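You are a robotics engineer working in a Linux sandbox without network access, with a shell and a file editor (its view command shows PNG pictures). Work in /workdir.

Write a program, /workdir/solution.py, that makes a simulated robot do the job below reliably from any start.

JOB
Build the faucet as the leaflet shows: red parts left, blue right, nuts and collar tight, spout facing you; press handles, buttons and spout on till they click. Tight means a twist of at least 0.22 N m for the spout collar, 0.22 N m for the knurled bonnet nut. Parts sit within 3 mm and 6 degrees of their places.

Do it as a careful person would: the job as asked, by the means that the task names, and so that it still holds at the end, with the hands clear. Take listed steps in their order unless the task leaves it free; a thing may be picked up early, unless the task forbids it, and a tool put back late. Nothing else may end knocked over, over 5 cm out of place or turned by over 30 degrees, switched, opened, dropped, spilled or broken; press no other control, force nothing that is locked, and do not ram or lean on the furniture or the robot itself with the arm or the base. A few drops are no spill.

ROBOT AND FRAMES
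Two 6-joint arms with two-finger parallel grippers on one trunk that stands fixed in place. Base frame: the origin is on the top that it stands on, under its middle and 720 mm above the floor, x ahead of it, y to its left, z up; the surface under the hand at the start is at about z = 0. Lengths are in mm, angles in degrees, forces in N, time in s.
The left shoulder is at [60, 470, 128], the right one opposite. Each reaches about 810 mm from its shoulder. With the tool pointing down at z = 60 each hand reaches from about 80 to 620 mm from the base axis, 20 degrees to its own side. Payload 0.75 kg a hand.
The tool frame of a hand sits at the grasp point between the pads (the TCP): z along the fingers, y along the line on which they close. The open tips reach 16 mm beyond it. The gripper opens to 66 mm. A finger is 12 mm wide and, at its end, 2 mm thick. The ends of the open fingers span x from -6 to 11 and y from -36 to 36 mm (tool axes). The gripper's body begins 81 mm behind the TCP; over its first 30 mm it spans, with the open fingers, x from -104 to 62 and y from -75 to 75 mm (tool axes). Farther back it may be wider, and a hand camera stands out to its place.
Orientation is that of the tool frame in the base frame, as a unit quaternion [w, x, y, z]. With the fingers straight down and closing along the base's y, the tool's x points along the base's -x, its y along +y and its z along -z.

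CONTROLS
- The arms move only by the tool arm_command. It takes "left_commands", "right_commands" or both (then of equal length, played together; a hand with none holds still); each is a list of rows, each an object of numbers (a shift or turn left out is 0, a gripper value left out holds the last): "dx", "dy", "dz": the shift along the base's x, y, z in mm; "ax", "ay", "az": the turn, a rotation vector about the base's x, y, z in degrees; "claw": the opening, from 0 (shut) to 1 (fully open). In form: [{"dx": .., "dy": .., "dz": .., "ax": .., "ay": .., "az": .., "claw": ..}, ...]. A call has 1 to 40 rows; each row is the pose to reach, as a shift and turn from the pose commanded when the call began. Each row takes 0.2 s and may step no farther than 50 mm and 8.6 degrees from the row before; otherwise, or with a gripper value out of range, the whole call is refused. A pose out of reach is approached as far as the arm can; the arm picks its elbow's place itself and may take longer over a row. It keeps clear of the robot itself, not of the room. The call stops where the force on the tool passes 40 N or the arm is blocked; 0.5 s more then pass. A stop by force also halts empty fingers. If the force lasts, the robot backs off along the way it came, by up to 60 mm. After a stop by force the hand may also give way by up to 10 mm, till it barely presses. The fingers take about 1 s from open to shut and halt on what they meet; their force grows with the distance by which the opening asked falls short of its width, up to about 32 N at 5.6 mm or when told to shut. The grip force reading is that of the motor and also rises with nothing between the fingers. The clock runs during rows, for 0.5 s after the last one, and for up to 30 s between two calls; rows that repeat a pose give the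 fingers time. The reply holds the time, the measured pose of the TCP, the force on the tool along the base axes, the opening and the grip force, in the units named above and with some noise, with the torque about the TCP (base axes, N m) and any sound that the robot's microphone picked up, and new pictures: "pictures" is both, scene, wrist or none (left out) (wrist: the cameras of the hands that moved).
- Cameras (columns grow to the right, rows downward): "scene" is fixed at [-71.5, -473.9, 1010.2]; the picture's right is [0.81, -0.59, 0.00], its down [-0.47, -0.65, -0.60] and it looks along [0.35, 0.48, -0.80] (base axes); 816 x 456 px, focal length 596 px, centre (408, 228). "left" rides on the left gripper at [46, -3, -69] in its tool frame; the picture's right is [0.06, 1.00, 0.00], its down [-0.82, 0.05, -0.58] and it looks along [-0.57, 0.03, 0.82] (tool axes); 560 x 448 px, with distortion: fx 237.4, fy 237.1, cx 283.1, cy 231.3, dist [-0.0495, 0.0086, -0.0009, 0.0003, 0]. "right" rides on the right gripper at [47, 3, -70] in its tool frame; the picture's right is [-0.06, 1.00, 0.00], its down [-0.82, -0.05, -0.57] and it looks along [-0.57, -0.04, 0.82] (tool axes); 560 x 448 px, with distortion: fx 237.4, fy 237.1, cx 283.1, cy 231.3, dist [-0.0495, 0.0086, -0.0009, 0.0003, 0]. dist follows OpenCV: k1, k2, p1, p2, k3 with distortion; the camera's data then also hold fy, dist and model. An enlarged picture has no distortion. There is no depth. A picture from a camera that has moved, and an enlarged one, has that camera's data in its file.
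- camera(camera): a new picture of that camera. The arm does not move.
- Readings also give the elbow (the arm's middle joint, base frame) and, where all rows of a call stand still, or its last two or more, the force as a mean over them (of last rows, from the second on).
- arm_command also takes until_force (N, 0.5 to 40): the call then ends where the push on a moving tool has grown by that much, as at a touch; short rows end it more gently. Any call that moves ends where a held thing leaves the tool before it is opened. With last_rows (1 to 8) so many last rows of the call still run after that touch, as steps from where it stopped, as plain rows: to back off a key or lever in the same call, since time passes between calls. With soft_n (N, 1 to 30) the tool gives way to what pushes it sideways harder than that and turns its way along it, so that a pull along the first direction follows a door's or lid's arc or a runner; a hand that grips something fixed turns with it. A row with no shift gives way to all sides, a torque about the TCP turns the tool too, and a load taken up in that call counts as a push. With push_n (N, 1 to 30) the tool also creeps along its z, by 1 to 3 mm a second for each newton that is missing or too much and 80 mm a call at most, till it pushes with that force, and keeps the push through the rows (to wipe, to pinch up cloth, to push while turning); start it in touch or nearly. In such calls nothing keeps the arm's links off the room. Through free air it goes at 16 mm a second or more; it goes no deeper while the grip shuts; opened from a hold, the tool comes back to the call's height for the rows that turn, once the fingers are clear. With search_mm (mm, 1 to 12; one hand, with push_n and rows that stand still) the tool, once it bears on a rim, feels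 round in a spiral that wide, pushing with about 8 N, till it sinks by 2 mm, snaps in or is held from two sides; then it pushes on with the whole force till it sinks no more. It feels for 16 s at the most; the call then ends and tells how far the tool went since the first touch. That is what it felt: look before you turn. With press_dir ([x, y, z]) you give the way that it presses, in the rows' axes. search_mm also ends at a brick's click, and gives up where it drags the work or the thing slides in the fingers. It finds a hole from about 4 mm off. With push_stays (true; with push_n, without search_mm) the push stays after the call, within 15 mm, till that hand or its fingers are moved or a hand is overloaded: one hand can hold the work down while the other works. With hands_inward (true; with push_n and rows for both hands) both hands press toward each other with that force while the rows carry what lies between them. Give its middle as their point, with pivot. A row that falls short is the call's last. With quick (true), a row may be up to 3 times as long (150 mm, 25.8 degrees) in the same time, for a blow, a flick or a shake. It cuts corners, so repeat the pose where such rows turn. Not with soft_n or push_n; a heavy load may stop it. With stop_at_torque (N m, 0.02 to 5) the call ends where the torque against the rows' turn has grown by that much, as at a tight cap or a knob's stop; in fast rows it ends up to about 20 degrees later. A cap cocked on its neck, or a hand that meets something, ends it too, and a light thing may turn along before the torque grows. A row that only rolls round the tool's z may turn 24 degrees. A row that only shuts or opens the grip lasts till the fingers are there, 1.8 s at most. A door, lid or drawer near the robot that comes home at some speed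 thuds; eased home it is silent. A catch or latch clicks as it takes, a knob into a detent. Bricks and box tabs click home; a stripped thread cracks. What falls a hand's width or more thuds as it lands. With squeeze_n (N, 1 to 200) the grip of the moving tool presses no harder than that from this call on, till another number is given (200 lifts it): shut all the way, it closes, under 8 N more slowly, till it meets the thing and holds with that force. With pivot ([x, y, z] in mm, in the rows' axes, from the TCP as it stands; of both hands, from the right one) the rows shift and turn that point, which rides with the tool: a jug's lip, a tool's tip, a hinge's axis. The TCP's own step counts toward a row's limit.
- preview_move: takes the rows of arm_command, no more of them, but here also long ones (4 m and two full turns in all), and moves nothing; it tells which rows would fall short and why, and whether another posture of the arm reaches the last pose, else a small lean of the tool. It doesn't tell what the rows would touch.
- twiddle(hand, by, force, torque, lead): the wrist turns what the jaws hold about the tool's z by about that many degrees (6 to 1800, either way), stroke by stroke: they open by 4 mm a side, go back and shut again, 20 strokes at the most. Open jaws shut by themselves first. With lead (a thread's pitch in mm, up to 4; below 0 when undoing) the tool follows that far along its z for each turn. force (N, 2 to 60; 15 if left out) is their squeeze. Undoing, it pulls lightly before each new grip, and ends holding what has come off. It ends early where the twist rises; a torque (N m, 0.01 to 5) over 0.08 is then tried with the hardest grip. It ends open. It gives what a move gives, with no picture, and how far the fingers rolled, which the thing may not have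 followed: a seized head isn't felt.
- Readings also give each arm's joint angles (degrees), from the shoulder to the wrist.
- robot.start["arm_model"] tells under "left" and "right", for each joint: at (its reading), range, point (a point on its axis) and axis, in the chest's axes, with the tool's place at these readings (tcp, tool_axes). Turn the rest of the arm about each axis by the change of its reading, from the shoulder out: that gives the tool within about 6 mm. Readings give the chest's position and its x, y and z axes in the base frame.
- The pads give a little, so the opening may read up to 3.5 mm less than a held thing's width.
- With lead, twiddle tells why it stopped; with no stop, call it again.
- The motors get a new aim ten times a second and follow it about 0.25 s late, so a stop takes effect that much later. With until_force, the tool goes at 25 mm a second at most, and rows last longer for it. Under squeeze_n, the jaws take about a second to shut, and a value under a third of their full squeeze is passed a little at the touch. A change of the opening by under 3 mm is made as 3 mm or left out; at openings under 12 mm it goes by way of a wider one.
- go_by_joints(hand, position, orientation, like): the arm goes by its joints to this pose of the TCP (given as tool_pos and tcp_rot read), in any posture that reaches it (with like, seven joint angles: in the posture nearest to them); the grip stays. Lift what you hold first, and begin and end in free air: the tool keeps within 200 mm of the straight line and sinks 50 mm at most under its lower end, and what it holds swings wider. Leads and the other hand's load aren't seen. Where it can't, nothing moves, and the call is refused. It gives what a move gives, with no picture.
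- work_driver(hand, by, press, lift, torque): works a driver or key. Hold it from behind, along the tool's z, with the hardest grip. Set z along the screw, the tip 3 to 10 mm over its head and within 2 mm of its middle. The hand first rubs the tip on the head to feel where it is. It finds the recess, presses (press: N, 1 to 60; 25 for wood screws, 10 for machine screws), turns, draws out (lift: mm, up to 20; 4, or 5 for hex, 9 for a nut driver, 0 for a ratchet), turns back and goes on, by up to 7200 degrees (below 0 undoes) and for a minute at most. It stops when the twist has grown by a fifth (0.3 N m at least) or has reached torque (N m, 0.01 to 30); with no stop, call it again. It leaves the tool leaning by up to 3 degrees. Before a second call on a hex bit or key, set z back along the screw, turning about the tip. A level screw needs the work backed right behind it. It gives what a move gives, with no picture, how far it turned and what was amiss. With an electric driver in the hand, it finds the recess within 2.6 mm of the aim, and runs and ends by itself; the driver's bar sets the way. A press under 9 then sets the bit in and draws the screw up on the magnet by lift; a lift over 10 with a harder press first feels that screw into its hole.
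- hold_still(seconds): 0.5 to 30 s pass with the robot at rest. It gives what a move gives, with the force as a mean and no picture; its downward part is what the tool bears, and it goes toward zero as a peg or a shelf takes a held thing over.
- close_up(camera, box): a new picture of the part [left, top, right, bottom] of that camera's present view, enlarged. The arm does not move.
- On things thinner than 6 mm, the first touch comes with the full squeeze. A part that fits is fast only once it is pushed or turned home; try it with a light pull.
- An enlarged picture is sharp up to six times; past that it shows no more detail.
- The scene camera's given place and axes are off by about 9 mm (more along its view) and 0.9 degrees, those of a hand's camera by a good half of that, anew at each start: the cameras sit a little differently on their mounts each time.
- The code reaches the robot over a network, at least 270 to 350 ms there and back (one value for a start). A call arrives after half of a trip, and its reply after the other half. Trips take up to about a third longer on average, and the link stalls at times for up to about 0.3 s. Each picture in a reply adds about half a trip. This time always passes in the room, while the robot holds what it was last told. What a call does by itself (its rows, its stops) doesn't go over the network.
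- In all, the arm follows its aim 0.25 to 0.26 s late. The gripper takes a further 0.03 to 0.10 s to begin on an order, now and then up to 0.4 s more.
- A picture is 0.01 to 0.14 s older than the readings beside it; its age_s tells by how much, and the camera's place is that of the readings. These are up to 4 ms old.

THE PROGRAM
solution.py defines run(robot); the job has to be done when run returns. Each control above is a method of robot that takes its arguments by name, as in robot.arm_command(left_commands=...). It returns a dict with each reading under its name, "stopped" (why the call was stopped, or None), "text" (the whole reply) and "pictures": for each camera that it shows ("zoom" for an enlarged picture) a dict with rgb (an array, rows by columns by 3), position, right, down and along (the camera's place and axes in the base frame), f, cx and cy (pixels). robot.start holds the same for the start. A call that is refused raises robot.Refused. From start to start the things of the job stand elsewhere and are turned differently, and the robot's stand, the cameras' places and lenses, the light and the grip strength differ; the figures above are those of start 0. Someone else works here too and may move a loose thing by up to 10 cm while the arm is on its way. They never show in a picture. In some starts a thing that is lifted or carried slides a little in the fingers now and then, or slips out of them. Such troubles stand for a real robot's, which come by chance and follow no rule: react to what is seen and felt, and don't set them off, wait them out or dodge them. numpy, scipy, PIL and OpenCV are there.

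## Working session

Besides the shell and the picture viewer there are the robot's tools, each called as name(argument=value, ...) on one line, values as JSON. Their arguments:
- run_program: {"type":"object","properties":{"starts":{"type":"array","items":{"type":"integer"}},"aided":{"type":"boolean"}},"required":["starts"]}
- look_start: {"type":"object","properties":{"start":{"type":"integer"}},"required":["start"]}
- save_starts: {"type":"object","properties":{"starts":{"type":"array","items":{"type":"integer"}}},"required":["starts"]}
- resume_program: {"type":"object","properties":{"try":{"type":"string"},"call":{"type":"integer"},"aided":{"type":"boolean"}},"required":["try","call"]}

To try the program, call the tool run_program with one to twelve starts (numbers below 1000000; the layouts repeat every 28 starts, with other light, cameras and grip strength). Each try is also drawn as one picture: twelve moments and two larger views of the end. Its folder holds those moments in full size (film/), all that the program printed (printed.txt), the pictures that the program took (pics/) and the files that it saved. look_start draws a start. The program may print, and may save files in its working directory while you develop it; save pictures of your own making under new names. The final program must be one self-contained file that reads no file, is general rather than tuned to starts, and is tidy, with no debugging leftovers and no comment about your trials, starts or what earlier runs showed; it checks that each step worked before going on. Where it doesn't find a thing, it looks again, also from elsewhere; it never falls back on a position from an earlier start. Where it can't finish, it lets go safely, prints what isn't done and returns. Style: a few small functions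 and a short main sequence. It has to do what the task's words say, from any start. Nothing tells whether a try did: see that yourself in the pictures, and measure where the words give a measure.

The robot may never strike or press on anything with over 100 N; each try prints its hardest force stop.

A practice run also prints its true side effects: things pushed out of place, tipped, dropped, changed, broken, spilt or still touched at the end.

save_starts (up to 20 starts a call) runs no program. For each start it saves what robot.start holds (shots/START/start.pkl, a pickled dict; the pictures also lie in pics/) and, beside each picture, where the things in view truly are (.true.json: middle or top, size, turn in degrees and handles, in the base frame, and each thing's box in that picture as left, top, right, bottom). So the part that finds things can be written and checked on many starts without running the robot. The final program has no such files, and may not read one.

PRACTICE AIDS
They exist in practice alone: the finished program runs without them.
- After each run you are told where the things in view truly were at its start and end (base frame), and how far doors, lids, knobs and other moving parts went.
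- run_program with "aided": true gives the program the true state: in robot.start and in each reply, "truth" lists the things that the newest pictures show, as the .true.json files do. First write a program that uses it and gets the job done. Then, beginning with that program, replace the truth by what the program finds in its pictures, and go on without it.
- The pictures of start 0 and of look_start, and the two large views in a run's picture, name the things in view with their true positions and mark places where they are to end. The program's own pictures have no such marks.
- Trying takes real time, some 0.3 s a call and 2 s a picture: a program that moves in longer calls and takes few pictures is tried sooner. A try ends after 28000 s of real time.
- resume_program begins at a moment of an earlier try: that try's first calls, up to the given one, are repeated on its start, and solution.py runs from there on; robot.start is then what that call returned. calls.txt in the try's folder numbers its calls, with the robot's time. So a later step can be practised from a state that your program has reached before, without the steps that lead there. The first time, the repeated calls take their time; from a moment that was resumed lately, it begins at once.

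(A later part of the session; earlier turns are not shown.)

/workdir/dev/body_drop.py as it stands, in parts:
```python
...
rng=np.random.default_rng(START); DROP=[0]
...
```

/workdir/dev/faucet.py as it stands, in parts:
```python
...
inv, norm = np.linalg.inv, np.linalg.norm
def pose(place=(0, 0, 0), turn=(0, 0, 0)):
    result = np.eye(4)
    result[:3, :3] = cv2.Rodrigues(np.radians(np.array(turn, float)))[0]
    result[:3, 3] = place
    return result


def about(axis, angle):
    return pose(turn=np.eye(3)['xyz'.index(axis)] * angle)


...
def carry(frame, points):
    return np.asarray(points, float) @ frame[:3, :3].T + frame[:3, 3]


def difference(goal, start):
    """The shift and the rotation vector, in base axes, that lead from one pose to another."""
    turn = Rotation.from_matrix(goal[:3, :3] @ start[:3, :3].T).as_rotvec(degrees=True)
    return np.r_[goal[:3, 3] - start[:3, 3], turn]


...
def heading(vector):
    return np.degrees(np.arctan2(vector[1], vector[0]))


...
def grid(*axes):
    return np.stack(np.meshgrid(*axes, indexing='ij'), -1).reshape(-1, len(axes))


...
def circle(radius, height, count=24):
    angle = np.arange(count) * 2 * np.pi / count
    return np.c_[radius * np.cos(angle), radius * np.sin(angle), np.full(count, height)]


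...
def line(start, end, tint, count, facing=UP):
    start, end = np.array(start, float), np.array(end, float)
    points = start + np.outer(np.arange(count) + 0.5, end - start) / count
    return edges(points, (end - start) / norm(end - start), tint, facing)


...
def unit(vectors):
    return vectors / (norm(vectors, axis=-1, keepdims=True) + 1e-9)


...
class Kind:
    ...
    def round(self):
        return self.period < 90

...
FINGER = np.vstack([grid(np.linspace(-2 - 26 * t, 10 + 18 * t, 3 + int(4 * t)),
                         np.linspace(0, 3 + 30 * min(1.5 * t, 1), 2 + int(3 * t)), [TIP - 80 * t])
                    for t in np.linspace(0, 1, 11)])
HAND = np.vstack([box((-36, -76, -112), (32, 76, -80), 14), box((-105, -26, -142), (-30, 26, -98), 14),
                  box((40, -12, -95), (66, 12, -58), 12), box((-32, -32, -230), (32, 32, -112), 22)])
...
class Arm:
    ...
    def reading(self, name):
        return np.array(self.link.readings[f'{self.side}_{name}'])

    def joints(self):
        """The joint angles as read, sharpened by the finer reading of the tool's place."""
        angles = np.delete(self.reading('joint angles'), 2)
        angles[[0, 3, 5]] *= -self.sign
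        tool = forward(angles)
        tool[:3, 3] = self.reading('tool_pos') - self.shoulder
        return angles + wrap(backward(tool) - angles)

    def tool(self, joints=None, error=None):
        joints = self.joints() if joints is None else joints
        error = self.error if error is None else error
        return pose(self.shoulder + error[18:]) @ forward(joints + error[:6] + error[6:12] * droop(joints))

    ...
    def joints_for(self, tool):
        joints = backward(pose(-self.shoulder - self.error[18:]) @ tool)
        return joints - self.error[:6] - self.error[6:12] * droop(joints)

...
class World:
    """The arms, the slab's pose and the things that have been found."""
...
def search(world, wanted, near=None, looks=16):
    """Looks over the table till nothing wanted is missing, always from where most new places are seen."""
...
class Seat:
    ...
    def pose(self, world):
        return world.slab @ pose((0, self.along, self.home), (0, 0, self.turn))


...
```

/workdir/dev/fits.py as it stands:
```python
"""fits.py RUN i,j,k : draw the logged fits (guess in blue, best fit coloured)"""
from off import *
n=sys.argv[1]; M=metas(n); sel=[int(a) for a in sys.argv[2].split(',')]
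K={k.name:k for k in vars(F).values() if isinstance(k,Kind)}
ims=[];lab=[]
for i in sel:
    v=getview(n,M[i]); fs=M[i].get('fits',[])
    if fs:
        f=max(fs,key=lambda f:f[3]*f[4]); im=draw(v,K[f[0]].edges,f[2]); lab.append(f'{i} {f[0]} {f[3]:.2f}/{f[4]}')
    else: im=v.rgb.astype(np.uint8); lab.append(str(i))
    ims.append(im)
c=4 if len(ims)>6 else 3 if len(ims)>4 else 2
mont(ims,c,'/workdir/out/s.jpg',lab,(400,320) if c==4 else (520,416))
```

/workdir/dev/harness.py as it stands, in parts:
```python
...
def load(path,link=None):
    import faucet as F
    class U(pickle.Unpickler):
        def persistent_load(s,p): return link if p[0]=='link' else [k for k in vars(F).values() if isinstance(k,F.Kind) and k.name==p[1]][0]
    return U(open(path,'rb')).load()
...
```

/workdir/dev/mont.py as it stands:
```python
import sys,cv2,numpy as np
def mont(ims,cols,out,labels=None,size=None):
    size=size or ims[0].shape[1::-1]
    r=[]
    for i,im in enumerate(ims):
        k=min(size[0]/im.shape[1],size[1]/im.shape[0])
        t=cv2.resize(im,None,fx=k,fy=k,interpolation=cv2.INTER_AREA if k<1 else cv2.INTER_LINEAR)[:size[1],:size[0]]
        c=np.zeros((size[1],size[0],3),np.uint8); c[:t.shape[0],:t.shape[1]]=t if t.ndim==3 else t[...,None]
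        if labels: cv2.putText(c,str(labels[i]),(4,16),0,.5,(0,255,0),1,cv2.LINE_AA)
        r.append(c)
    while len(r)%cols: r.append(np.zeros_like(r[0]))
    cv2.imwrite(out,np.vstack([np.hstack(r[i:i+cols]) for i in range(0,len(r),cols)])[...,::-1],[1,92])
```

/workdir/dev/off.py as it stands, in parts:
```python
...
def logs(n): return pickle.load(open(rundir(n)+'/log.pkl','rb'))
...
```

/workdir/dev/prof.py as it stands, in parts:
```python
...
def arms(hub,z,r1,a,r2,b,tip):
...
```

```bash
cd /workdir; cat dev/harness.py | head -120; cat > /tmp/a.py <<'E'
from off import *
for r,calls in (('42:117',(958,986,1006,1035)),):
    L=logs(r); print(type(L),len(L)); print(L[958] if isinstance(L,list) else list(L)[:5])
E
dev/py /tmp/a.py | cut -c1-900; grep -n "TOOK handle" runs/042_start129/dbg.txt | cut -c1-200
```

```text
"""Logging harness (development only)."""
import sys, pickle, time, builtins, traceback, copy, os
import numpy as np
np.set_printoptions(precision=2,suppress=True,linewidth=190)
OUT=None
class Rec:
    def __init__(s,robot,n0=0):
        s._r=robot; s.n=n0; s.start=robot.start; s.Refused=robot.Refused; s.log=[]; s.truth={}; s.t=0; s.lastpic=None
    def __getattr__(s,name):
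        f=getattr(s._r,name)
        def g(**kw):
            s.n+=1; r=f(**kw); s.t=r.get('time',s.t)
            s.log.append((s.n,name,kw,{k:v for k,v in r.items() if k!='pictures'}))
            if r.get('stopped'): dbg('  STOP',name,r['stopped'])
            return r
        return g
VERBOSE=[0]; REC=None; VIEWS=[]; TAG=['']
def dbg(*a): print(f'[{REC.n if REC else 0} {REC.t if REC else 0:.0f}s]',*a,file=OUT)
def attach(F,robot,n0=0):
    global REC,OUT
    OUT=open('dbg.txt','a',buffering=1)
    REC=Rec(robot,n0)
    old=F.Arm.view
    def view(s,picture,masked=True,joints=None):
        v=old(s,picture,masked,joints)
        if masked and joints is None:
            import cv2
            os.makedirs('v',exist_ok=True); i=len(VIEWS)
            meta=dict(i=i,n=REC.n,tag=TAG[0],side=s.side,joints=s.joints(),tool=s.tool(),error=s.error.copy(),opening=s.opening(),eye=v.eye,truth=REC.log[-1][3].get('truth'),pic={k:x for k,x in picture.items() if k!='rgb'})
            cv2.imwrite(f'v/{i}.png',picture['rgb'][...,::-1]); VIEWS.append(meta); v.index=i
        return v
    F.Arm.view=view
    oldfit=F.Fit.__init__
    def fit(s,view,model,guess,*a,**k):
        oldfit(s,view,model,guess,*a,**k)
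        if VERBOSE[0]: dbg('   fit v',getattr(view,'index','-'),getattr(model,'__name__',''),'share %.2f'%s.share,s.count,'at',s.pose[:3,3],'moved',F.difference(s.pose,guess))
    F.Fit.__init__=fit
    return REC
class P(pickle.Pickler):
    def persistent_id(s,o):
        import faucet as F
        if isinstance(o,F.Kind): return ('kind',o.name)
        if isinstance(o,F.Link): return ('link','')
def load(path,link=None):
    import faucet as F
    class U(pickle.Unpickler):
        def persistent_load(s,p): return link if p[0]=='link' else [k for k in vars(F).values() if isinstance(k,F.Kind) and k.name==p[1]][0]
    return U(open(path,'rb')).load()
def snapshot(world,name,extra=None):
    P(open(f'state_{name}.pkl','wb')).dump((REC.n,world,extra)); dbg('SNAP',name)
def restore(run,name,robot):
    import faucet as F, glob
    n,world,extra=load(glob.glob('/workdir/runs/%03d_start%s'%(int(str(run).split(':')[0]),(str(run)+':*').split(':')[1]))[0]+f'/state_{name}.pkl',F.Link(robot)); REC.n=n
    for a in world.arms: a.slack=getattr(a,"slack",np.zeros(6)); a.load=getattr(a,"load",None)
    return world,extra
def finish():
    pickle.dump(REC.log,open('log.pkl','wb')); pickle.dump(VIEWS,open('views.pkl','wb'))
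<class 'list'> 1191
(973, 'arm_command', {'left_commands': [{'dx': -7.713923634087507, 'dy': 4.7219512128775705, 'dz': 26.690867940754856, 'ax': 0.4053923713779372, 'ay': -1.950350844815719, 'az': -1.8274012011817664}, {'dx': -13.432918224777268, 'dy': 8.02467471065944, 'dz': 37.08068633209609, 'ax': 1.3545883985939065, 'ay': -3.080402304048897, 'az': -3.2476312347504375}]}, {'stopped': None, 'text': "time: 2221.8\nleft_tool_pos: [397.3, -20.8, 75.3]\nleft_tcp_rot: [0.073, 0.922, -0.29, 0.246]\nleft_force: [8.0, -12.5, -2.8]\nleft_moment: [-0.24, 0.02, 0.02]\nleft_grip_width: 55.1\nleft_grasp_force: 0.0\nleft_joint angles: [59.6, 34.6, 0.0, 73.4, -17.3, 46.1, -146.1]\nleft_elbow: [170.8, 281.0, 340.9]\nright_tool_pos: [339.0, -453.9, 350.5]\nright_tcp_rot: [0.005, 0.017, 1.0, -0.016]\nright_force: [-0.7, -0.5, 1.4]\nright_moment: [-0.05, 0.0, -0.04]\nright_grip_width: 35.6\nright_grasp_force: 0.0\nright_joi
688:[855 1911s]   TOOK handle open 28.3 gf 26.0 F [-2.1  0.3  3.3] M [-0.08 -0.13 -0.02] [ 6. 23. 95.  0. 63.  4.]
722:[901 2055s]   TOOK handle open 32.9 gf 26.3 F [ 7.2 -1.7  8.1] M [0.2  0.32 0.16] [-6. 25. 94. 16. 66. 72.]
741:[933 2127s]   TOOK handle open 27.7 gf 26.3 F [-1.6  4.4  5. ] M [-0.26 -0.03  0.  ] [-69.   7. 120.  -2.  53.  35.]
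762:[961 2185s]   TOOK handle open 28.3 gf 26.1 F [-0.3  0.3  4.3] M [-0.1   0.01  0.02] [80. 31. 83.  0. 67. 34.]
792:[997 2258s]   TOOK handle open 28.3 gf 25.8 F [ 3.1 -3.9  3. ] M [ 0.17  0.1  -0.03] [-43. -14. 145.   1.  50.   7.]
811:[1021 2313s]   TOOK handle open 33.1 gf 25.5 F [ 2.8 -6.4  5.9] M [0.3  0.15 0.04] [-62.   0. 132.   1.  65.   5.]
830:[1048 2381s]   TOOK handle open 28.4 gf 26.2 F [ 0.7 -2.   7.1] M [0.22 0.21 0.05] [-69.   7. 120.  -1.  53.  33.]
849:[1072 2433s]   TOOK handle open 28.3 gf 26.2 F [0.  0.2 4. ] M [-0.13  0.02 -0.02] [80. 31. 83.  0. 68. 35.]
```

```bash
cd /workdir; cat > /tmp/a.py <<'E'
from off import *
for r in ('42:117','42:127','42:129','42:112','42:133'):
    L=logs(r); out=[]
    for n,name,kw,rep in L:
        if kw.get('squeeze_n')==200:
            s='left' if 'left_commands' in kw else 'right'
            out.append((n,rep[s+'_grip_width'],rep[s+'_grasp_force']))
    print(r,out[-14:])
E
dev/py /tmp/a.py | cut -c1-900; dev/py dev/fits.py 42:117 211,213,221,228,236,219
```

```text
42:117 [(836, 46.6, 33.3), (859, 47.0, 33.0), (930, 27.5, 32.7), (958, 43.0, 33.4), (986, 42.7, 32.4), (1006, 42.5, 33.0), (1035, 42.7, 33.0), (1057, 42.7, 32.3), (1082, 42.8, 33.1), (1106, 42.7, 32.7), (1130, 43.0, 32.5), (1154, 41.9, 32.6), (1178, 42.8, 33.0), (1198, 42.8, 33.0)]
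42:127 [(708, 28.2, 28.3), (733, 28.2, 27.9), (767, 29.4, 28.4), (792, 43.2, 27.8), (810, 43.2, 27.8), (828, 43.5, 28.3), (846, 42.9, 28.0), (868, 43.5, 28.5), (885, 43.5, 28.0), (903, 43.2, 28.1), (921, 43.2, 27.9), (943, 43.2, 27.9), (961, 43.5, 27.6), (979, 43.2, 27.4)]
42:129 [(997, 28.3, 25.8), (1021, 33.1, 25.5), (1048, 28.4, 26.2), (1072, 28.3, 26.2), (1105, 19.4, 26.1), (1133, 19.4, 26.2), (1157, 19.6, 26.4), (1182, 19.6, 26.4), (1209, 19.4, 26.2), (1233, 19.4, 26.4), (1257, 19.4, 26.2), (1289, 19.4, 26.0), (1313, 19.4, 26.0), (1339, 17.3, 26.2)]
42:112 [(442, 36.0, 32.6), (467, 37.3, 33.2), (491, 37.0, 32.6), (562, 35.6, 31.6), (584, 35.6, 33.2), (664, 35.6, 31.7), (687, 47.5, 32.8), (711, 46.5, 33.1), (753, 46.5, 33.3), (778, 47.5, 32.6), (817, 28.1, 33.0), (841, 27.7, 33.0), (869, 28.1, 33.0), (914, 44.2, 32.8)]
42:133 [(267, 10.8, 26.6), (297, 36.6, 26.6), (367, 36.0, 26.4), (389, 36.3, 27.0), (418, 36.3, 26.7), (489, 36.6, 26.0), (519, 47.7, 27.3), (555, 46.5, 27.1), (594, 28.5, 26.7), (674, 32.9, 27.1), (736, 43.7, 26.6), (776, 32.9, 27.0), (817, 33.2, 27.3), (874, 33.5, 27.1)]
```

View /workdir/out/s.jpg

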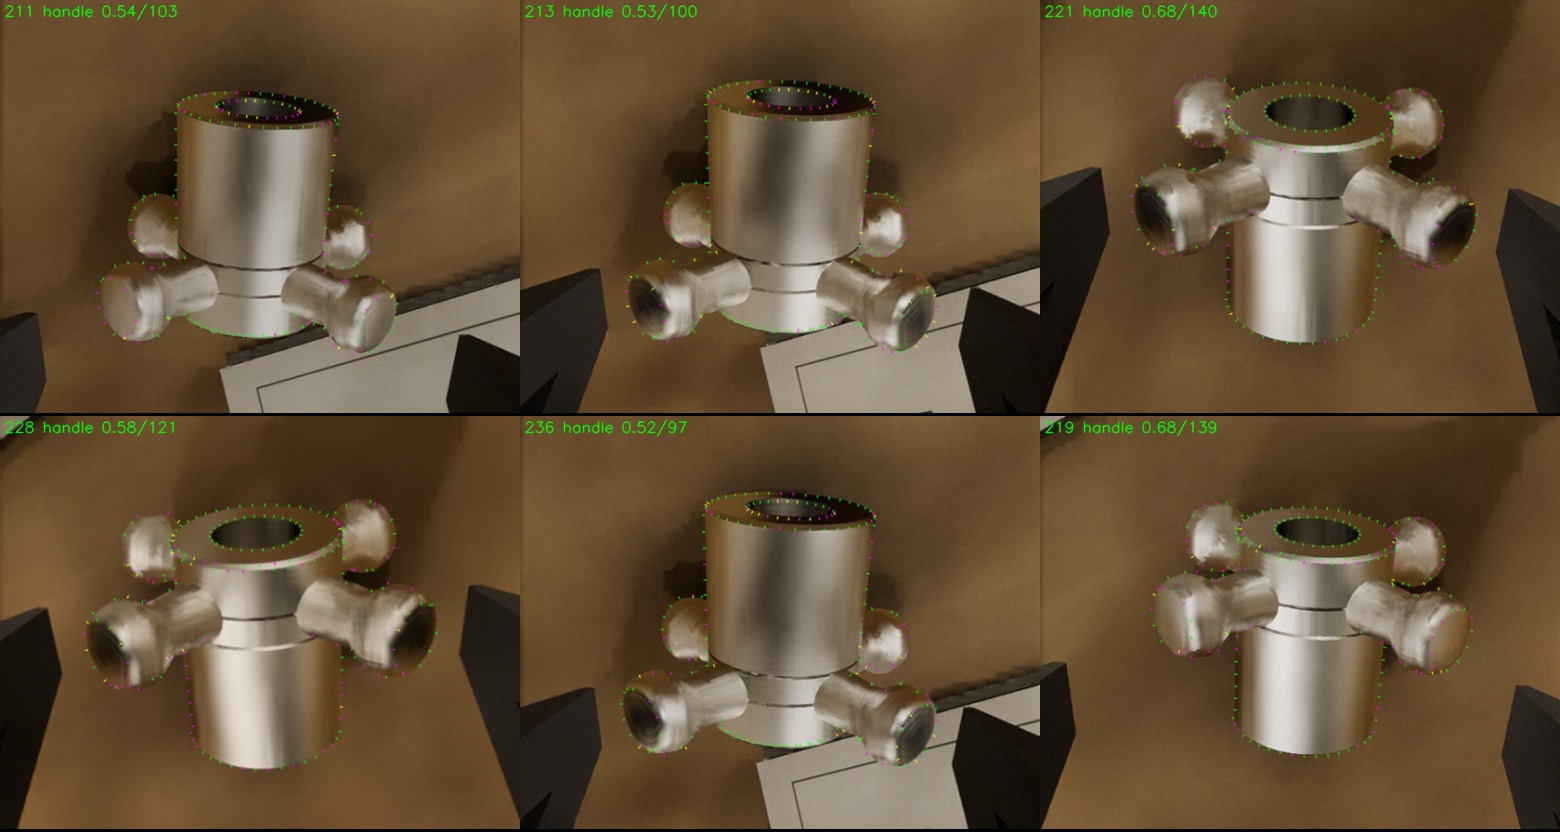

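```bash
cd /workdir; dev/lg 042_start112 'DROPPED handle turn 5' 'DROPPED|PLAN|PRINT|TOOK|STOP' 24 | cut -c1-150; dev/lg 042_start133 'DROPPED handle' 'DROPPED|PLAN|PRINT|TOOK' 34 | cut -c1-150
```

```text
[876] DROPPED handle turn 5 [ 512.99 -330.92 33.91] truth ([431.0, -392.0, 17.0], -15.0, 180, [0.0, 34.0])
[876] PRINT Trying again: dropped on purpose.
[885] PLAN handle [ 431.69 -388.41 34.11] right False cost 233976.9 lean 125 [ 430.56 -450.56 10.92] tilts 180>62 24.8s
[893] STOP arm_command stopped in row 3 (right hand): the force on the tool passed its limit at 46 N (the readings are from after the stop); the comma
[893] PRINT Trying again: the right arm was stopped: stopped in row 3 (right hand): the force on the tool passed its limit at 46 N (the readings are f
[893] PLAN handle [ 434.94 -387.52 33.4 ] right False cost 437496.8 lean 125 [ 410.56 -449.44 10.92] tilts 180>62 21.2s
[899] STOP arm_command stopped in row 3 (right hand): the force on the tool passed its limit at 48 N (the readings are from after the stop); the comma
[899] PRINT Trying again: the right arm was stopped: stopped in row 3 (right hand): the force on the tool passed its limit at 48 N (the readings are f
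[899] PLAN handle [ 435.01 -387.9 31.88] right False cost 473540.6 lean 135 [ 300. -500. 34.] tilts 180>180 21.8s
[914] PRINT Trying again: the handle is not between the fingers.
[921] PLAN handle [ 430.49 -389.68 34.11] right False cost 281875.4 lean 125 [ 460. -465.06 10.92] tilts 180>62 19.0s
[924] STOP arm_command stopped in row 2 (right hand): the force on the tool passed its limit at 46 N (the readings are from after the stop); the comma
[924] PRINT Trying again: the right arm was stopped: stopped in row 2 (right hand): the force on the tool passed its limit at 46 N (the readings are f
[924] PLAN handle [ 430.49 -389.68 34.11] right False cost 281879.0 lean 125 [ 460. -454.94 10.92] tilts 180>62 11.8s
[925] STOP arm_command stopped in row 2 (right hand): the force on the tool passed its limit at 47 N (the readings are from after the stop); the comma
[925] PRINT Trying again: the right arm was stopped: stopped in row 2 (right hand): the force on the tool passed its limit at 47 N (the readings are f
[925] PLAN handle [ 430.49 -389.68 34.11] right False cost 281882.1 lean 125 [ 449.44 -430.56 10.92] tilts 180>62 19.5s
[926] STOP arm_command stopped in row 2 (right hand): the force on the tool passed its limit at 57 N (the readings are from after the stop); the comma
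[926] PRINT Trying again: the right arm was stopped: stopped in row 2 (right hand): the force on the tool passed its limit at 57 N (the readings are f
[926] PLAN handle [ 430.49 -389.68 34.11] right False cost 281887.0 lean 125 [ 430.56 -450.56 10.92] tilts 180>62 16.7s
[927] STOP arm_command stopped in row 2 (right hand): the force on the tool passed its limit at 47 N (the readings are from after the stop); the comma
[927] PRINT Trying again: the right arm was stopped: stopped in row 2 (right hand): the force on the tool passed its limit at 47 N (the readings are f
[927] PLAN handle [ 430.49 -389.68 34.11] right False cost 281890.4 lean 125 [ 460. -465.06 10.92] tilts 180>62 15.2s
[928] STOP arm_command stopped in row 2 (right hand): the force on the tool passed its limit at 55 N (the readings are from after the stop); the comma
[601] DROPPED handle turn 25 [ 389.5 -491.52 111.83] truth ([473.0, -494.0, 17.0], 178.0, 180, [0.0, 34.0])
[601] PRINT Trying again: dropped on purpose.
[608] PLAN handle [ 466.83 -494.66 34.26] right False cost 93083.6 lean 125 [ 410.56 -490.56 10.92] tilts 179>62 22.8s
[652] PRINT Trying again: the hand does not get to the handle.
[656] PLAN handle [ 467.98 -492.83 29.96] right False cost 473542.7 lean 135 [ 320. -500. 34.] tilts 179>180 26.7s
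[674] TOOK handle open 32.9 gf 27.1 F [-4.9 2.7 3.3] [ -23. 16. 126. 74. 40. -122.]
[690] PLAN handle [ 320.02 -499.82 34. ] right False cost 473525.9 lean 125 [ 360. -474.94 10.92] tilts 180>62 24.8s
[722] PRINT Trying again: the hand does not get to the handle.
[726] PLAN handle [ 318.7 -500.39 31. ] right False cost 473543.6 lean 135 [ 340. -460. 34.] tilts 180>180 20.6s
[736] PRINT Trying again: the handle is not between the fingers.
[743] PLAN handle [ 319.67 -499.53 34.11] right False cost 321971.9 lean 125 [ 449.44 -510.56 10.92] tilts 179>62 28.3s
[765] PRINT Trying again: the right arm was stopped: stopped in row 3 (right hand): the force on the tool passed its limit at 49 N (the readings are f
[765] PLAN handle [ 319.4 -498.21 30.48] right False cost 473547.0 lean 135 [ 360. -480. 34.] tilts 179>180 23.6s
[776] TOOK handle open 32.9 gf 27.0 F [ 3.1 -3.7 3.9] [ -35. 14. 130. 41. 68. -145.]
[789] PLAN handle [ 360.23 -480.07 34. ] right False cost 473527.2 lean 125 [ 389.44 -490.56 10.92] tilts 180>62 23.1s
[799] PRINT Trying again: the hand does not get to the handle.
[803] PLAN handle [ 359.53 -479.8 30.83] right False cost 473545.1 lean 135 [120. 240. 34.] tilts 179>180 37.4s
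[805] PRINT Trying again: the right arm was stopped: stopped in row 24 (right hand): the force on the tool passed its limit at 46 N (the readings are 
[805] PLAN handle [ 359.53 -479.8 30.83] right False cost 473546.8 lean 135 [120. 240. 34.] tilts 179>180 27.3s
[817] TOOK handle open 33.2 gf 27.3 F [ 2.4 -2.3 6.6] [ -21. 26. 109. 29. 82. -149.]
[839] PLAN handle [115.94 218.33 34. ] left False cost 473526.3 lean 125 [254.94 280. 10.92] tilts 180>62 22.4s
[854] PRINT Trying again: the left arm was stopped: stopped in row 3 (left hand): the force on the tool passed its limit at 46 N (the readings are fro
[854] PLAN handle [117.26 215.75 33.96] left False cost 317516.3 lean 125 [194.94 260. 10.92] tilts 180>62 19.4s
[863] PRINT Trying again: the left arm was stopped: stopped in row 4 (left hand): the force on the tool passed its limit at 46 N (the readings are fro
[863] PLAN handle [118.05 218.42 31.92] left False cost 473540.5 lean 135 [260. 320. 34.] tilts 180>180 11.9s
[874] TOOK handle open 33.5 gf 27.1 F [-1.7 0. 6.9] [-106. 14. 130. 40. 67. -148.]
[893] PLAN handle [261.24 320.1 34. ] left False cost 473525.5 lean 125 [294.94 340. 10.92] tilts 180>62 14.3s
[929] PRINT Trying again: the hand does not get to the handle.
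[933] PLAN handle [261.77 324.48 32.59] left False cost 460852.2 lean 125 [254.94 300. 10.92] tilts 179>62 22.5s
[958] PRINT Trying again: the hand does not get to the handle.
[962] PLAN handle [261.63 324.86 32.5 ] left False cost 428561.6 lean 125 [300. 345.06 10.92] tilts 179>62 9.8s
[1006] PRINT GIVING UP the hand does not get to the handle
```

```bash
cd /workdir; grep DROPPED runs/042_start113/dbg.txt runs/042_start115/dbg.txt runs/042_start130/dbg.txt | cut -c1-200; dev/lg 042_start113 'DROPPED blue cart' 'PLAN|PRINT|slide|settle' 28 | cut -c1-150;  dev/lg 042_start115 'DROPPED blue cart' 'PLAN|PRINT|slide|settle' 22 | cut -c1-150; dev/lg 042_start130 'DROPPED red cart' 'PLAN|PRINT|slide|settle|STOP' 22 | cut -c1-150
```

```text
runs/042_start113/dbg.txt:[113 316s] DROPPED deck plate turn 1 [338.97 392.63  41.86] truth ([342.0, 392.0, 6.0], -3.0, 0, [0.0, 12.0])
runs/042_start113/dbg.txt:[293 702s] DROPPED red cartridge turn 35 [ 142.5  -234.41  125.12] truth ([101.0, -226.0, 10.0], 76.0, 90, [-2.0, 23.0])
runs/042_start113/dbg.txt:[373 855s] DROPPED blue cartridge turn 6 [ 191.86 -379.43   54.27] truth ([131.0, -372.0, 10.0], 41.0, 90, [-4.0, 25.0])
runs/042_start115/dbg.txt:[279 658s] DROPPED red cartridge turn 0 [ 382.13 -337.87   30.03] truth ([399.0, -389.0, 9.0], 10.0, 96, [-8.0, 27.0])
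runs/042_start115/dbg.txt:[419 946s] DROPPED blue cartridge turn 5 [ 188.14 -541.76   67.18] truth ([143.0, -565.0, 10.0], -63.0, 90, [-4.0, 25.0])
runs/042_start130/dbg.txt:[93 272s] DROPPED deck plate turn 6 [278.38  59.62 110.94] truth ([279.0, 59.0, 6.0], -135.0, 0, [0.0, 12.0])
runs/042_start130/dbg.txt:[178 436s] DROPPED collar turn 26 [469.84  82.3   68.49] truth ([491.0, 99.0, 21.0], -47.0, 90, [-4.0, 47.0])
runs/042_start130/dbg.txt:[394 945s] DROPPED red cartridge turn 9 [ 330.44 -438.02   94.43] truth ([264.0, -427.0, 10.0], 109.0, 90, [-4.0, 25.0])
[373] PRINT Trying again: dropped on purpose.
[375] slide [-0.69 0.48 7.96] miss [-0.64 -1.14 -1.62 -0.24 0.17 0.11] F [ 0.3 0.1 -5.6]
[376] slide [-1.34 2.53 24.49] miss [-0.72 0.31 -1.2 -0.34 0.22 0.03] F [ 0.5 -0.2 -4.7]
[377] slide [-1. 0.9 21.09] miss [ 0.46 -0.06 -0.01 0.45 0.05 -0.15] F [ 1.9 -0.2 -5.8]
[380] PLAN blue cartridge [ 151.08 -397.22 10.11] right False cost 15849.0 lean 45 [ 220. -500. 0.] tilts 90>0 38.9s
[386] settle 3 [-0.06 -0.31 -0.41 -0.08 -0.23 0. ]
[388] slide [ 24.91 -29.56 -38.2 ] miss [-17.28 23.3 25.92 0.19 -0.68 0.32] F [-0.8 5. 4.7]
[389] slide [ 19.58 -25.99 -29.45] miss [-18.48 25.68 28.95 0.19 -0.74 0.42] F [-0.2 5.9 4.5]
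[389] PRINT Trying again: the hand does not get to the blue cartridge.
[391] slide [-3.8 4.25 5.62] miss [-2.31 -1.55 0.73 -0.11 0.92 -0.11] F [ 0.8 0.1 -6.2]
[392] slide [-24.26 31.27 38.6 ] miss [ 0.43 -0.34 -1.5 0.17 0.03 -0.04] F [ 2.8 -5. -1.6]
[393] slide [-9.92 10.95 15.55] miss [ 0.2 0.38 1.22 -0.2 0.06 -0.11] F [ 2.8 -4.9 -1.6]
[393] PLAN blue cartridge [ 151.65 -396.39 10.06] right False cost 11939.3 lean 45 [ 120. -280. 0.] tilts 90>0 48.8s
[400] settle 3 [-0.55 -0.16 -0.32 0.04 0.23 -0.01]
[402] slide [ 24.85 -29.37 -38.12] miss [-19.3 24.22 30.74 0.44 0.05 0.23] F [-0.8 4. 5. ]
[403] slide [ 21.59 -26.91 -34.28] miss [-19.2 26.48 32.5 0.33 -0.41 0.03] F [0.1 2.9 4.5]
[403] PRINT Trying again: the hand does not get to the blue cartridge.
[405] slide [-3.71 4.25 5.67] miss [-0.67 -1.79 -0.1 -0.05 0.2 -0.5 ] F [ 1. 0. -7.5]
[406] slide [-25.33 31.57 39.76] miss [-0.66 0.51 -0.01 -0.4 0.02 0.01] F [ 2.5 -6.3 -1.3]
[407] slide [-8.63 10.13 14.17] miss [-0. -1.13 -0.11 0.16 0.1 0.07] F [ 0.3 1.5 -6.2]
[407] PLAN blue cartridge [ 150.77 -396.36 10.22] right False cost 12343.6 lean 45 [ 220. -500. 0.] tilts 90>0 39.1s
[413] settle 3 [-0.16 0.18 -0.35 0.08 -0.29 -0.2 ]
[415] slide [ 24.75 -29.14 -38.25] miss [-18.13 23.7 29.58 0.49 -0.36 -0.06] F [0. 4.6 4.3]
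[416] slide [ 20.4 -26.4 -33.12] miss [-20.1 26.29 33.02 0.5 -0.42 0.01] F [-0.3 3.2 3.6]
[416] PRINT Trying again: the hand does not get to the blue cartridge.
[418] slide [-3.68 4.27 5.67] miss [-3.57 2.23 1.22 -0.12 0.82 -0.05] F [ 1.7 -1.1 -6.3]
[419] slide [-22.19 27.69 38.5 ] miss [-1. -0.36 0.79 0.22 -0.08 0.18] F [ 0.2 -3.1 -4.1]
[420] slide [-8.2 11.04 13.39] miss [ 0.56 -1.05 -1.17 -0.22 -0.09 0.14] F [ 2.1 -6.5 -0.2]
[419] PRINT Trying again: dropped on purpose.
[421] slide [ 0.67 -0.17 7.97] miss [-0.69 1.87 -1.48 -0.24 -0.34 -0.02] F [-0.6 -0.6 -5.6]
[422] slide [ 2.63 -2.36 24.4 ] miss [-0.15 0.32 1.86 -0.17 -0.25 0.16] F [ 0.6 -0.1 -5.2]
[423] slide [ 1.83 -0.74 18.07] miss [-0.47 0.09 -1.01 0.28 0.43 0.07] F [-3.9 1.7 -4.2]
[426] PLAN blue cartridge [ 172.27 -551.2 10. ] right False cost 516.0 lean 125 [376.67 76.67 10. ] tilts 90>90 50.6s
[432] settle 3 [ 0.47 0.1 -1.04 0.15 -0.28 -0.01]
[434] slide [-28.62 -13.99 -42.88] miss [26.94 12.91 39.59 -0.47 -0.26 0.09] F [1.3 0.3 3.4]
[435] slide [-29.52 -14.14 -43.69] miss [29.22 14.14 43.59 -0.45 -0.35 0.11] F [0.3 0.6 4.2]
[435] PRINT Trying again: the hand does not get to the blue cartridge.
[437] slide [4.08 2.03 6.57] miss [ 2.85 2.94 4.27 0.62 -0.21 0.47] F [-0.6 0.2 -6.7]
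[438] slide [25.73 11.28 41.75] miss [-0.67 -0.87 -1.85 0.32 -0.16 0.06] F [ 1.1 -0.3 -4.5]
[439] slide [10.88 5.95 18.28] miss [ 1.98 -1.28 -0.11 -0.18 0.1 -0.09] F [-7.6 -0.5 -2.3]
[439] PLAN blue cartridge [ 172.68 -551.31 10.28] right False cost 447.4 lean 125 [376.67 76.67 10. ] tilts 90>90 39.6s
[445] settle 3 [ 0.76 0.27 -0.05 -0.17 -0.3 0.02]
[447] slide [-28.84 -13.4 -44.46] miss [26.15 12.59 41.97 -0.23 -0.03 -0.07] F [1.2 0.7 3.9]
[448] slide [-28.71 -13.81 -46.08] miss [28.43 13.71 45.88 -0.24 0.1 0.08] F [0.2 0.9 3. ]
[448] PRINT Trying again: the hand does not get to the blue cartridge.
[450] slide [4.11 1.99 6.57] miss [ 4.26 2.52 2.58 0.49 -0.36 0.6 ] F [ 0. -1.3 -6.9]
[451] slide [24.52 11.43 43.38] miss [-0.4 -1.24 0.52 0.18 -0.49 -0.02] F [-0.1 -1. -6.4]
[452] slide [10.68 6.22 15.9 ] miss [ 0.44 -0.47 0.52 0.11 0.13 -0.11] F [-7.7 -0.9 -2.5]
[452] PLAN blue cartridge [ 172.82 -551.32 10.22] right False cost 450.7 lean 125 [376.67 76.67 10. ] tilts 90>90 39.8s
[461] settle 6 [ 0.59 -0.08 0.14 -0.08 -0.38 0.16]
[394] PRINT Trying again: dropped on purpose.
[396] slide [0.54 0.91 7.93] miss [ 1.64 -1.13 1.8 0.18 -0.19 0.52] F [ 1.6 1. -4.4]
[397] slide [-0.09 3.75 20.99] miss [ 0.91 0.06 0.91 -0.03 -0.05 -0.11] F [ 2. 0.6 -5.2]
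[398] slide [ 0.44 2.22 18.92] miss [-0.3 -1.04 0.41 -0.05 -0.18 -0.25] F [ 1.5 -0.5 -5.3]
[401] PLAN red cartridge [ 298.76 -413.54 10.2 ] right False cost 40.0 lean 90 [ 153. -200. 10.] tilts 90>90 39.9s
[407] settle 3 [ 0.75 0.07 0.43 -0.05 0.37 0.15]
[411] settle 3 [-0.85 -0.26 -0.57 -0.26 0.12 0.31]
[413] STOP arm_command stopped in row 6 (right hand): the force on the tool passed its limit at 46 N (the readings are from after the stop); the comma
[413] slide [ 1.05 -0.45 -53.29] miss [-0.45 -0.16 39.09 -0.16 -0.2 1.73] F [-1.2 0.9 1.1]
[414] STOP arm_command stopped in row 5 (right hand): the force on the tool passed its limit at 50 N (the readings are from after the stop); the comma
[414] slide [ 0.46 0.1 -44.09] miss [-0.36 -0.02 44.09 0.03 -0.26 2.02] F [-0.6 -0.3 2.2]
[414] PRINT Trying again: the hand does not get to the red cartridge.
[416] slide [-0.06 0.09 8. ] miss [-0.33 -0.44 -0.36 0.03 -0.2 -0.02] F [ 0.9 -0.1 -5.7]
[417] slide [-0.07 1.06 56.36] miss [-1.06 -0.25 0.55 -0.09 -0.06 -0.2 ] F [ 0.5 -0.1 -5.6]
[418] slide [ 0.92 0.47 19.45] miss [ 0.94 0.07 -0.65 0.03 0.18 0.19] F [ 1.3 1.1 -5. ]
[418] PLAN red cartridge [ 299.04 -414.03 9.75] right False cost 43.8 lean 90 [ 143.33 -303.33 10. ] tilts 90>90 46.9s
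[424] settle 3 [ 0.4 0.91 1.53 -0.15 0.14 -0.11]
[426] STOP arm_command stopped in row 6 (right hand): the force on the tool passed its limit at 59 N (the readings are from after the stop); the comma
[426] slide [ -1.06 -1.42 -56.87] miss [ 0.45 0.62 39.47 0.88 -1.02 1.16] F [-1.2 1. 4.4]
[427] STOP arm_command stopped in row 6 (right hand): the force on the tool passed its limit at 49 N (the readings are from after the stop); the comma
[427] slide [ -0.49 -0.74 -44.47] miss [ 0.48 0.81 44.36 1.12 -0.96 1.19] F [ 1.1 -1.1 3.3]
[427] PRINT Trying again: the hand does not get to the red cartridge.
```

```bash
cd /workdir; cat > /tmp/body.py <<'E'
import pickle
def main(R):
    w=World(R); arm=w.arms[1]; rng=np.random.default_rng(1); out=[]
    start=pose(arm.reading('tool_pos'))
    q=arm.reading('tcp_rot'); start[:3,:3]=Rotation.from_quat(np.r_[q[1:],q[0]]).as_matrix()
    t0=time.time()
    while len(out)<700 and time.time()-t0<900:
        b=rng.uniform(-70,100); r=rng.uniform(70,190); z=rng.uniform(10,50)
        lean=rng.uniform(0,65); way=rng.uniform(0,360); spin=rng.uniform(0,360)
        T=pose(arm.shoulder*(1,1,0),(0,0,b))@pose((r,0,z),(0,0,way))@about('y',lean)@DOWN@about('z',spin)
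        outw=carry(about('z',b),(1,0,0))
        tools=[pose(outw*d)@T for d in np.arange(120,-1,-4.0)]
        def ok(t):
            j=arm.joints_for(t); return (j>LOWEST).all() and (j<HIGHEST).all()
        if not all(map(ok,tools)): continue
        js=np.array([arm.joints_for(t) for t in tools])
        if abs(np.diff(js,axis=0)).max()>15: continue
        route=[arm.tool(j) for j in np.linspace(arm.joints(),arm.joints_for(tools[0]),8)[1:-1]]
        rows=[dict(zip(('dx','dy','dz','ax','ay','az'),map(float,difference(t,start)))) for t in route+tools]
        try: r=R.preview_move(right_commands=rows)
        except R.Refused as e: dbg('refused',e); continue
        out.append((tools,r['text'],{k:v for k,v in r.items() if k not in('text','pictures')}))
        if len(out)<12: dbg(r['text'][:700],list(r))
    pickle.dump(out,open('probe.pkl','wb'))
E
dev/mk
```

```text
(no output)
```

run_program(starts=[0])

```text
start 0: the program ran to its end; ended at 250 s after 700 calls; force stops 0; side effects: none; picture: runs/043_start0/film.png
truly, at the start (base frame, mm): faucet deck plate middle [337.0, 312.0, 6.0], turned 7.0 degrees; red valve cartridge middle [285.0, -239.0, 45.0], turned -23.0 degrees; handle dome middle [17.0, 174.0, 16.0], turned -166.0 degrees; blue valve cartridge middle [179.0, 49.0, 33.0], turned -166.0 degrees; handle dome middle [42.0, 336.0, 16.0], turned 7.0 degrees; spout collar middle [446.0, 408.0, 14.0], turned -158.0 degrees; knurled bonnet nut middle [410.0, 571.0, 10.0], turned 143.0 degrees; cross handle middle [514.0, -337.0, 17.0], turned -85.0 degrees; knurled bonnet nut middle [295.0, 464.0, 10.0], turned -134.0 degrees; cross handle middle [170.0, -38.0, 17.0], turned 60.0 degrees; blue index button middle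 [451.0, -247.0, 9.0], turned -62.0 degrees; gooseneck spout middle [318.0, -328.0, 120.0], turned -31.0 degrees; faucet parts block middle [275.0, -236.0, 20.0], turned -121.0 degrees; leaflet middle [617.0, 107.0, 133.0], turned -92.0 degrees
truly, at the end (base frame, mm): faucet deck plate middle [337.0, 312.0, 6.0], turned 7.0 degrees; red valve cartridge middle [285.0, -239.0, 45.0], turned -23.0 degrees; handle dome middle [17.0, 174.0, 16.0], turned -166.0 degrees; blue valve cartridge middle [179.0, 49.0, 33.0], turned -166.0 degrees; handle dome middle [42.0, 336.0, 16.0], turned 7.0 degrees; spout collar middle [446.0, 408.0, 14.0], turned -158.0 degrees; knurled bonnet nut middle [410.0, 571.0, 10.0], turned 143.0 degrees; cross handle middle [514.0, -337.0, 17.0], turned -85.0 degrees; knurled bonnet nut middle [295.0, 464.0, 10.0], turned -134.0 degrees; cross handle middle [170.0, -38.0, 17.0], turned 60.0 degrees; blue index button middle [451.0, -247.0, 9.0], turned -62.0 degrees; gooseneck spout middle [318.0, -328.0, 120.0], turned -31.0 degrees; faucet parts block middle [275.0, -236.0, 20.0], turned -121.0 degrees; leaflet middle [617.0, 107.0, 133.0], turned -92.0 degrees
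```

```bash
cd /workdir; head -c 2500 runs/043_start0/dbg.txt
```

```text
[1 0s] right hand would fall short: row 32, 33, 34, 35, 36, 37 (row 32: the arm would meet the robot's body; short by 4.0 mm and 0.0 degrees; no clear posture reaches the last pose from here; it does with the tool turned by [-1.0, 8.0, -13.0] degrees about the base axes) ['stopped', 'text', 'right hand would fall short', 'pictures']
[2 0s] right hand would fall short: row 25, 26, 27, 28, 29, 30, 31, 32, 33, 34, 35, 36, 37 (row 25: the arm would meet the robot's body; short by 5.0 mm and 0.0 degrees; no clear posture reaches the last pose from here) ['stopped', 'text', 'right hand would fall short', 'pictures']
[3 0s] every row is in reach ['stopped', 'text', 'every row is in reach', 'pictures']
[4 0s] right hand would fall short: row 36, 37 (row 36: the arm would meet the robot's body; short by 7.0 mm and 0.0 degrees; no clear posture reaches the last pose from here; it does with the tool turned by [-13.0, -7.0, -2.0] degrees about the base axes) ['stopped', 'text', 'right hand would fall short', 'pictures']
[5 0s] right hand would fall short: row 7, 8, 9, 10, 11, 12, 13, 14, 15, 16, 17, 18, 19, 20, 21, 22, 23, 24, 25, 26, 27, 28, 29, 30, 31, 32, 33, 34, 35, 36, 37 (row 7: the arm would meet the robot's body; short by 21.0 mm and 9.0 degrees; no clear posture reaches the last pose from here) ['stopped', 'text', 'right hand would fall short', 'pictures']
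[6 0s] right hand would fall short: row 27, 28, 29, 30, 31, 32, 33, 34, 35, 36, 37 (row 27: the arm would meet the robot's body; short by 3.0 mm and 0.0 degrees; no clear posture reaches the last pose from here) ['stopped', 'text', 'right hand would fall short', 'pictures']
[7 0s] every row is in reach ['stopped', 'text', 'every row is in reach', 'pictures']
[8 0s] right hand would fall short: row 7, 8, 9, 10, 11, 12, 13, 14, 15, 16, 17, 18, 19, 20, 21, 22, 23, 24, 25, 26, 27, 28, 29, 30, 31, 32, 33, 34, 35, 36, 37 (row 7: joint 6 at its end (1 is at the shoulder); short by 10.0 mm and 75.0 degrees; no clear posture reaches the last pose from here) ['stopped', 'text', 'right hand would fall short', 'pictures']
[9 0s] right hand would fall short: row 35, 36, 37 (row 35: the arm would meet the robot's body; short by 3.0 mm and 0.0 degrees; no clear posture reaches the last pose from here) ['stopped', 'text', 'right hand would fall short', 'pictures']
[10 0s] right hand would fall short: row 26, 27, 28, 29, 30, 31, 32, 33, 34, 35, 36, 37 (row 26: the arm would meet the robot's body; short by 4.0 mm and 0.0 deg
```

```bash
cd /workdir; cat > /tmp/a.py <<'E'
from off import *
import re
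O=pickle.load(open('runs/043_start0/probe.pkl','rb'))
sh=np.array([60,-470,128.]); B=[];FREE=[];why={}
for tools,text,_ in O:
    m=re.search(r'\(row (\d+): ([^;]*);',text)
    k=m.group(2) if m else 'ok'; why[k]=why.get(k,0)+1
    if not m: FREE.append(tools[-1]); continue
    i=int(m.group(1))-7
    if 'body' in k and i>0: B.append((tools[i-1],tools[i]))
print(why,len(B))
pickle.dump((B,FREE),open('/tmp/B.pkl','wb'))
def mid(a,b): m=a.copy(); m[:3,3]=(a[:3,3]+b[:3,3])/2; return m
M=np.array([mid(*b) for b in B]); M[:,:3,3]-=(60,-470,0)
def dseg(P,z0,z1): return np.hypot(norm(P[...,:2],axis=-1),P[...,2]-np.clip(P[...,2],z0,z1))
res=[]
for p in grid(range(-80,61,10),(0,),range(-140,21,10)):
    P=M[:,:3,:3]@p+M[:,:3,3]
    for z0,z1 in ((128,128),(0,128),(64,64),(0,0),(20,20),(40,128),(64,128)):
        d=dseg(P,z0,z1); lo=np.sort(d)[2]; res.append(((d<lo+5).sum(),p.tolist(),z0,z1,round(lo,1)))
for r in sorted(res,reverse=True)[:12]: print(r)
E
dev/py /tmp/a.py
```

```text
{"the arm would meet the robot's body": 445, 'ok': 175, 'joint 6 at its end (1 is at the shoulder)': 78, 'joint 4 at its end (1 is at the shoulder)': 1, "the arm can't take that pose from this posture": 1} 432
(np.int64(17), [40, 0, -70], 64, 128, np.float64(93.8))
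(np.int64(17), [40, 0, -70], 40, 128, np.float64(93.8))
(np.int64(17), [40, 0, -70], 0, 128, np.float64(93.8))
(np.int64(15), [30, 0, -70], 64, 128, np.float64(103.3))
(np.int64(15), [30, 0, -70], 40, 128, np.float64(103.3))
(np.int64(15), [30, 0, -70], 0, 128, np.float64(103.3))
(np.int64(15), [30, 0, -80], 64, 128, np.float64(102.0))
(np.int64(15), [30, 0, -80], 40, 128, np.float64(102.0))
(np.int64(15), [30, 0, -80], 0, 128, np.float64(102.0))
(np.int64(14), [40, 0, -80], 64, 128, np.float64(92.7))
(np.int64(14), [40, 0, -80], 40, 128, np.float64(92.7))
(np.int64(14), [40, 0, -80], 0, 128, np.float64(92.7))
```

```bash
cd /workdir; cat > /tmp/a.py <<'E'
from off import *
B,FREE=pickle.load(open('/tmp/B.pkl','rb'))
def mid(a,b): m=a.copy(); m[:3,3]=(a[:3,3]+b[:3,3])/2; return m
M=np.array([mid(*b) for b in B]); M[:,:3,3]-=(60,-470,0)
FR=np.array(FREE); FR[:,:3,3]-=(60,-470,0)
# picture: tcp radius vs. components
im=np.full((700,1500,3),255,np.uint8)
def col(v): return tuple(int(c) for c in cv2.applyColorMap(np.uint8([[np.clip(v,0,1)*255]]),cv2.COLORMAP_JET)[0,0])
for T in M:
    out=unit(np.r_[T[:2,3],0]); r=norm(T[:2,3]); inward=-np.degrees(np.arcsin(T[:3,2]@out))
    loc=T[:3,:3].T@-out; a=heading(loc)
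    cv2.circle(im,(int(370+inward*5),int(700-(r-60)*3)),3,col(abs(a)/180),-1)
    if abs(inward)<25: cv2.circle(im,(int(1120+a*2),int(700-(r-60)*3)),3,col((inward+25)/50),-1)
for r in range(80,290,20): cv2.putText(im,str(r),(0,700-(r-60)*3),0,0.4,(0,0,0)); cv2.line(im,(30,700-(r-60)*3),(1500,700-(r-60)*3),(220,220,220))
cv2.line(im,(370,0),(370,700),(0,0,0)); cv2.line(im,(1120,0),(1120,700),(0,0,0))
cv2.imwrite('out/s.jpg',im)
E
dev/py /tmp/a.py
```

```text
(no output)
```

View /workdir/out/s.jpg

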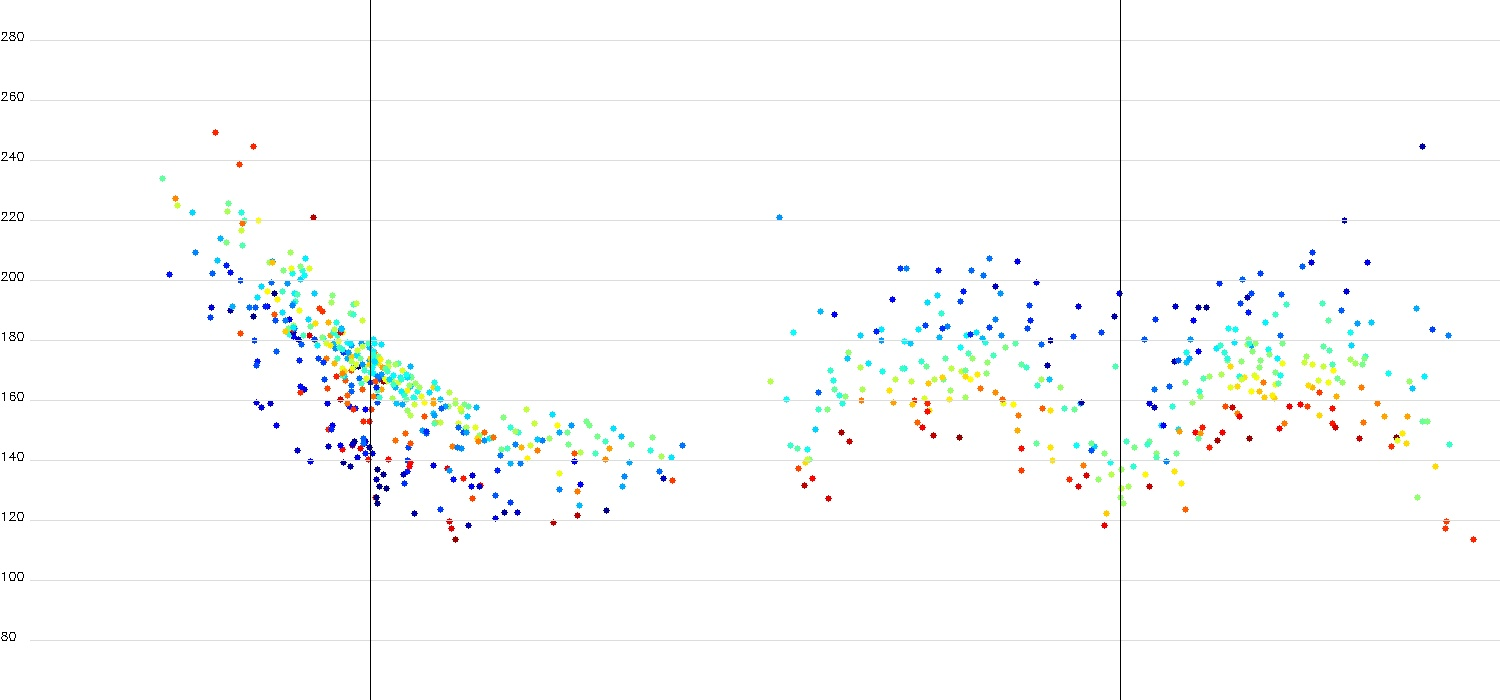

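```bash
cd /workdir; cat > /tmp/a.py <<'E'
from off import *
B,FREE=pickle.load(open('/tmp/B.pkl','rb'))
def mid(a,b): m=a.copy(); m[:3,3]=(a[:3,3]+b[:3,3])/2; return m
M=np.array([mid(*b) for b in B]); M[:,:3,3]-=(60,-470,0)
FR=np.array(FREE); FR[:,:3,3]-=(60,-470,0)
f=FINGER+(0,33,0); pts=np.vstack([f,f*(1,-1,1),HAND]); nf=2*len(FINGER)
P=np.array([carry(T,pts) for T in M])
def dseg(P,z0,z1): return np.hypot(norm(P[...,:2],axis=-1),P[...,2]-np.clip(P[...,2],z0,z1))
for z0,z1 in ((20,20),(0,0),(0,40),(40,40),(0,70),(64,64),(0,128),(128,128)):
    d=dseg(P,z0,z1); print(z0,z1,'fingers',np.percentile(d[:,:nf].min(1),[1,10,25,50,75,90,99]).round(),'hand',np.percentile(d[:,nf:].min(1),[1,10,25,50,75,90,99]).round())
# spheres model
def model(v,T):
    z0,z1=v[:2]; S=v[2:].reshape(-1,4); out=[]
    for x,y,z,r in S:
        for s in(1,-1):
            out.append(dseg(T[:,:3,:3]@np.array([x,s*y,z])+T[:,:3,3],z0,z1)-r)
    return np.array(out)
best=None; rng=np.random.default_rng(0)
for k in range(30):
    v0=np.r_[rng.uniform(0,40),rng.uniform(40,130),(np.array([[0,35,0,110],[0,50,-60,120],[-60,0,-110,120],[0,40,-100,120]])+rng.normal(0,15,(4,4))).ravel()]
    r=least_squares(lambda v:model(v,M).min(0),v0,loss='soft_l1',f_scale=1.5,max_nfev=100)
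    if best is None or r.cost<best.cost: best=r
print(best.cost,best.x[:2],best.x[2:].reshape(-1,4),np.percentile(best.fun,[1,5,25,50,75,95,99]),np.bincount(model(best.x,M).argmin(0)//2),np.percentile(model(best.x,FR).min(0),[0,1,5]))
E
dev/py /tmp/a.py
```

```text
20 20 fingers [ 97. 109. 113. 118. 124. 130. 165.] hand [ 90. 105. 115. 126. 142. 164. 196.]
0 0 fingers [ 98. 112. 119. 125. 131. 137. 167.] hand [103. 116. 125. 138. 157. 177. 203.]
0 40 fingers [ 96. 105. 108. 113. 118. 125. 159.] hand [ 79.  95. 105. 115. 130. 153. 189.]
40 40 fingers [ 98. 105. 108. 113. 118. 125. 159.] hand [ 79.  95. 105. 115. 130. 153. 189.]
0 70 fingers [ 94. 100. 104. 109. 114. 122. 151.] hand [ 65.  81.  95. 105. 115. 140. 177.]
64 64 fingers [ 96. 101. 105. 110. 115. 123. 152.] hand [ 67.  83.  96. 106. 118. 143. 180.]
0 128 fingers [ 90.  98. 102. 107. 113. 122. 148.] hand [ 47.  73.  87.  96. 108. 126. 168.]
128 128 fingers [ 91. 105. 109. 116. 131. 141. 164.] hand [ 47.  73.  88.  98. 111. 126. 168.]
2492.3447769793734 [54.14 45.33] [[   0.87   31.44   13.33  117.6 ]
 [   1.49   38.28  -44.74  141.19]
 [-222.25   -0.   -147.4   107.99]
 [  -1.46   33.11  -89.58  156.72]] [-14.04 -10.77  -3.77   0.02   3.92   9.46  19.51] [ 60 196   5 171] [-14.19  -4.35  -1.87]
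```

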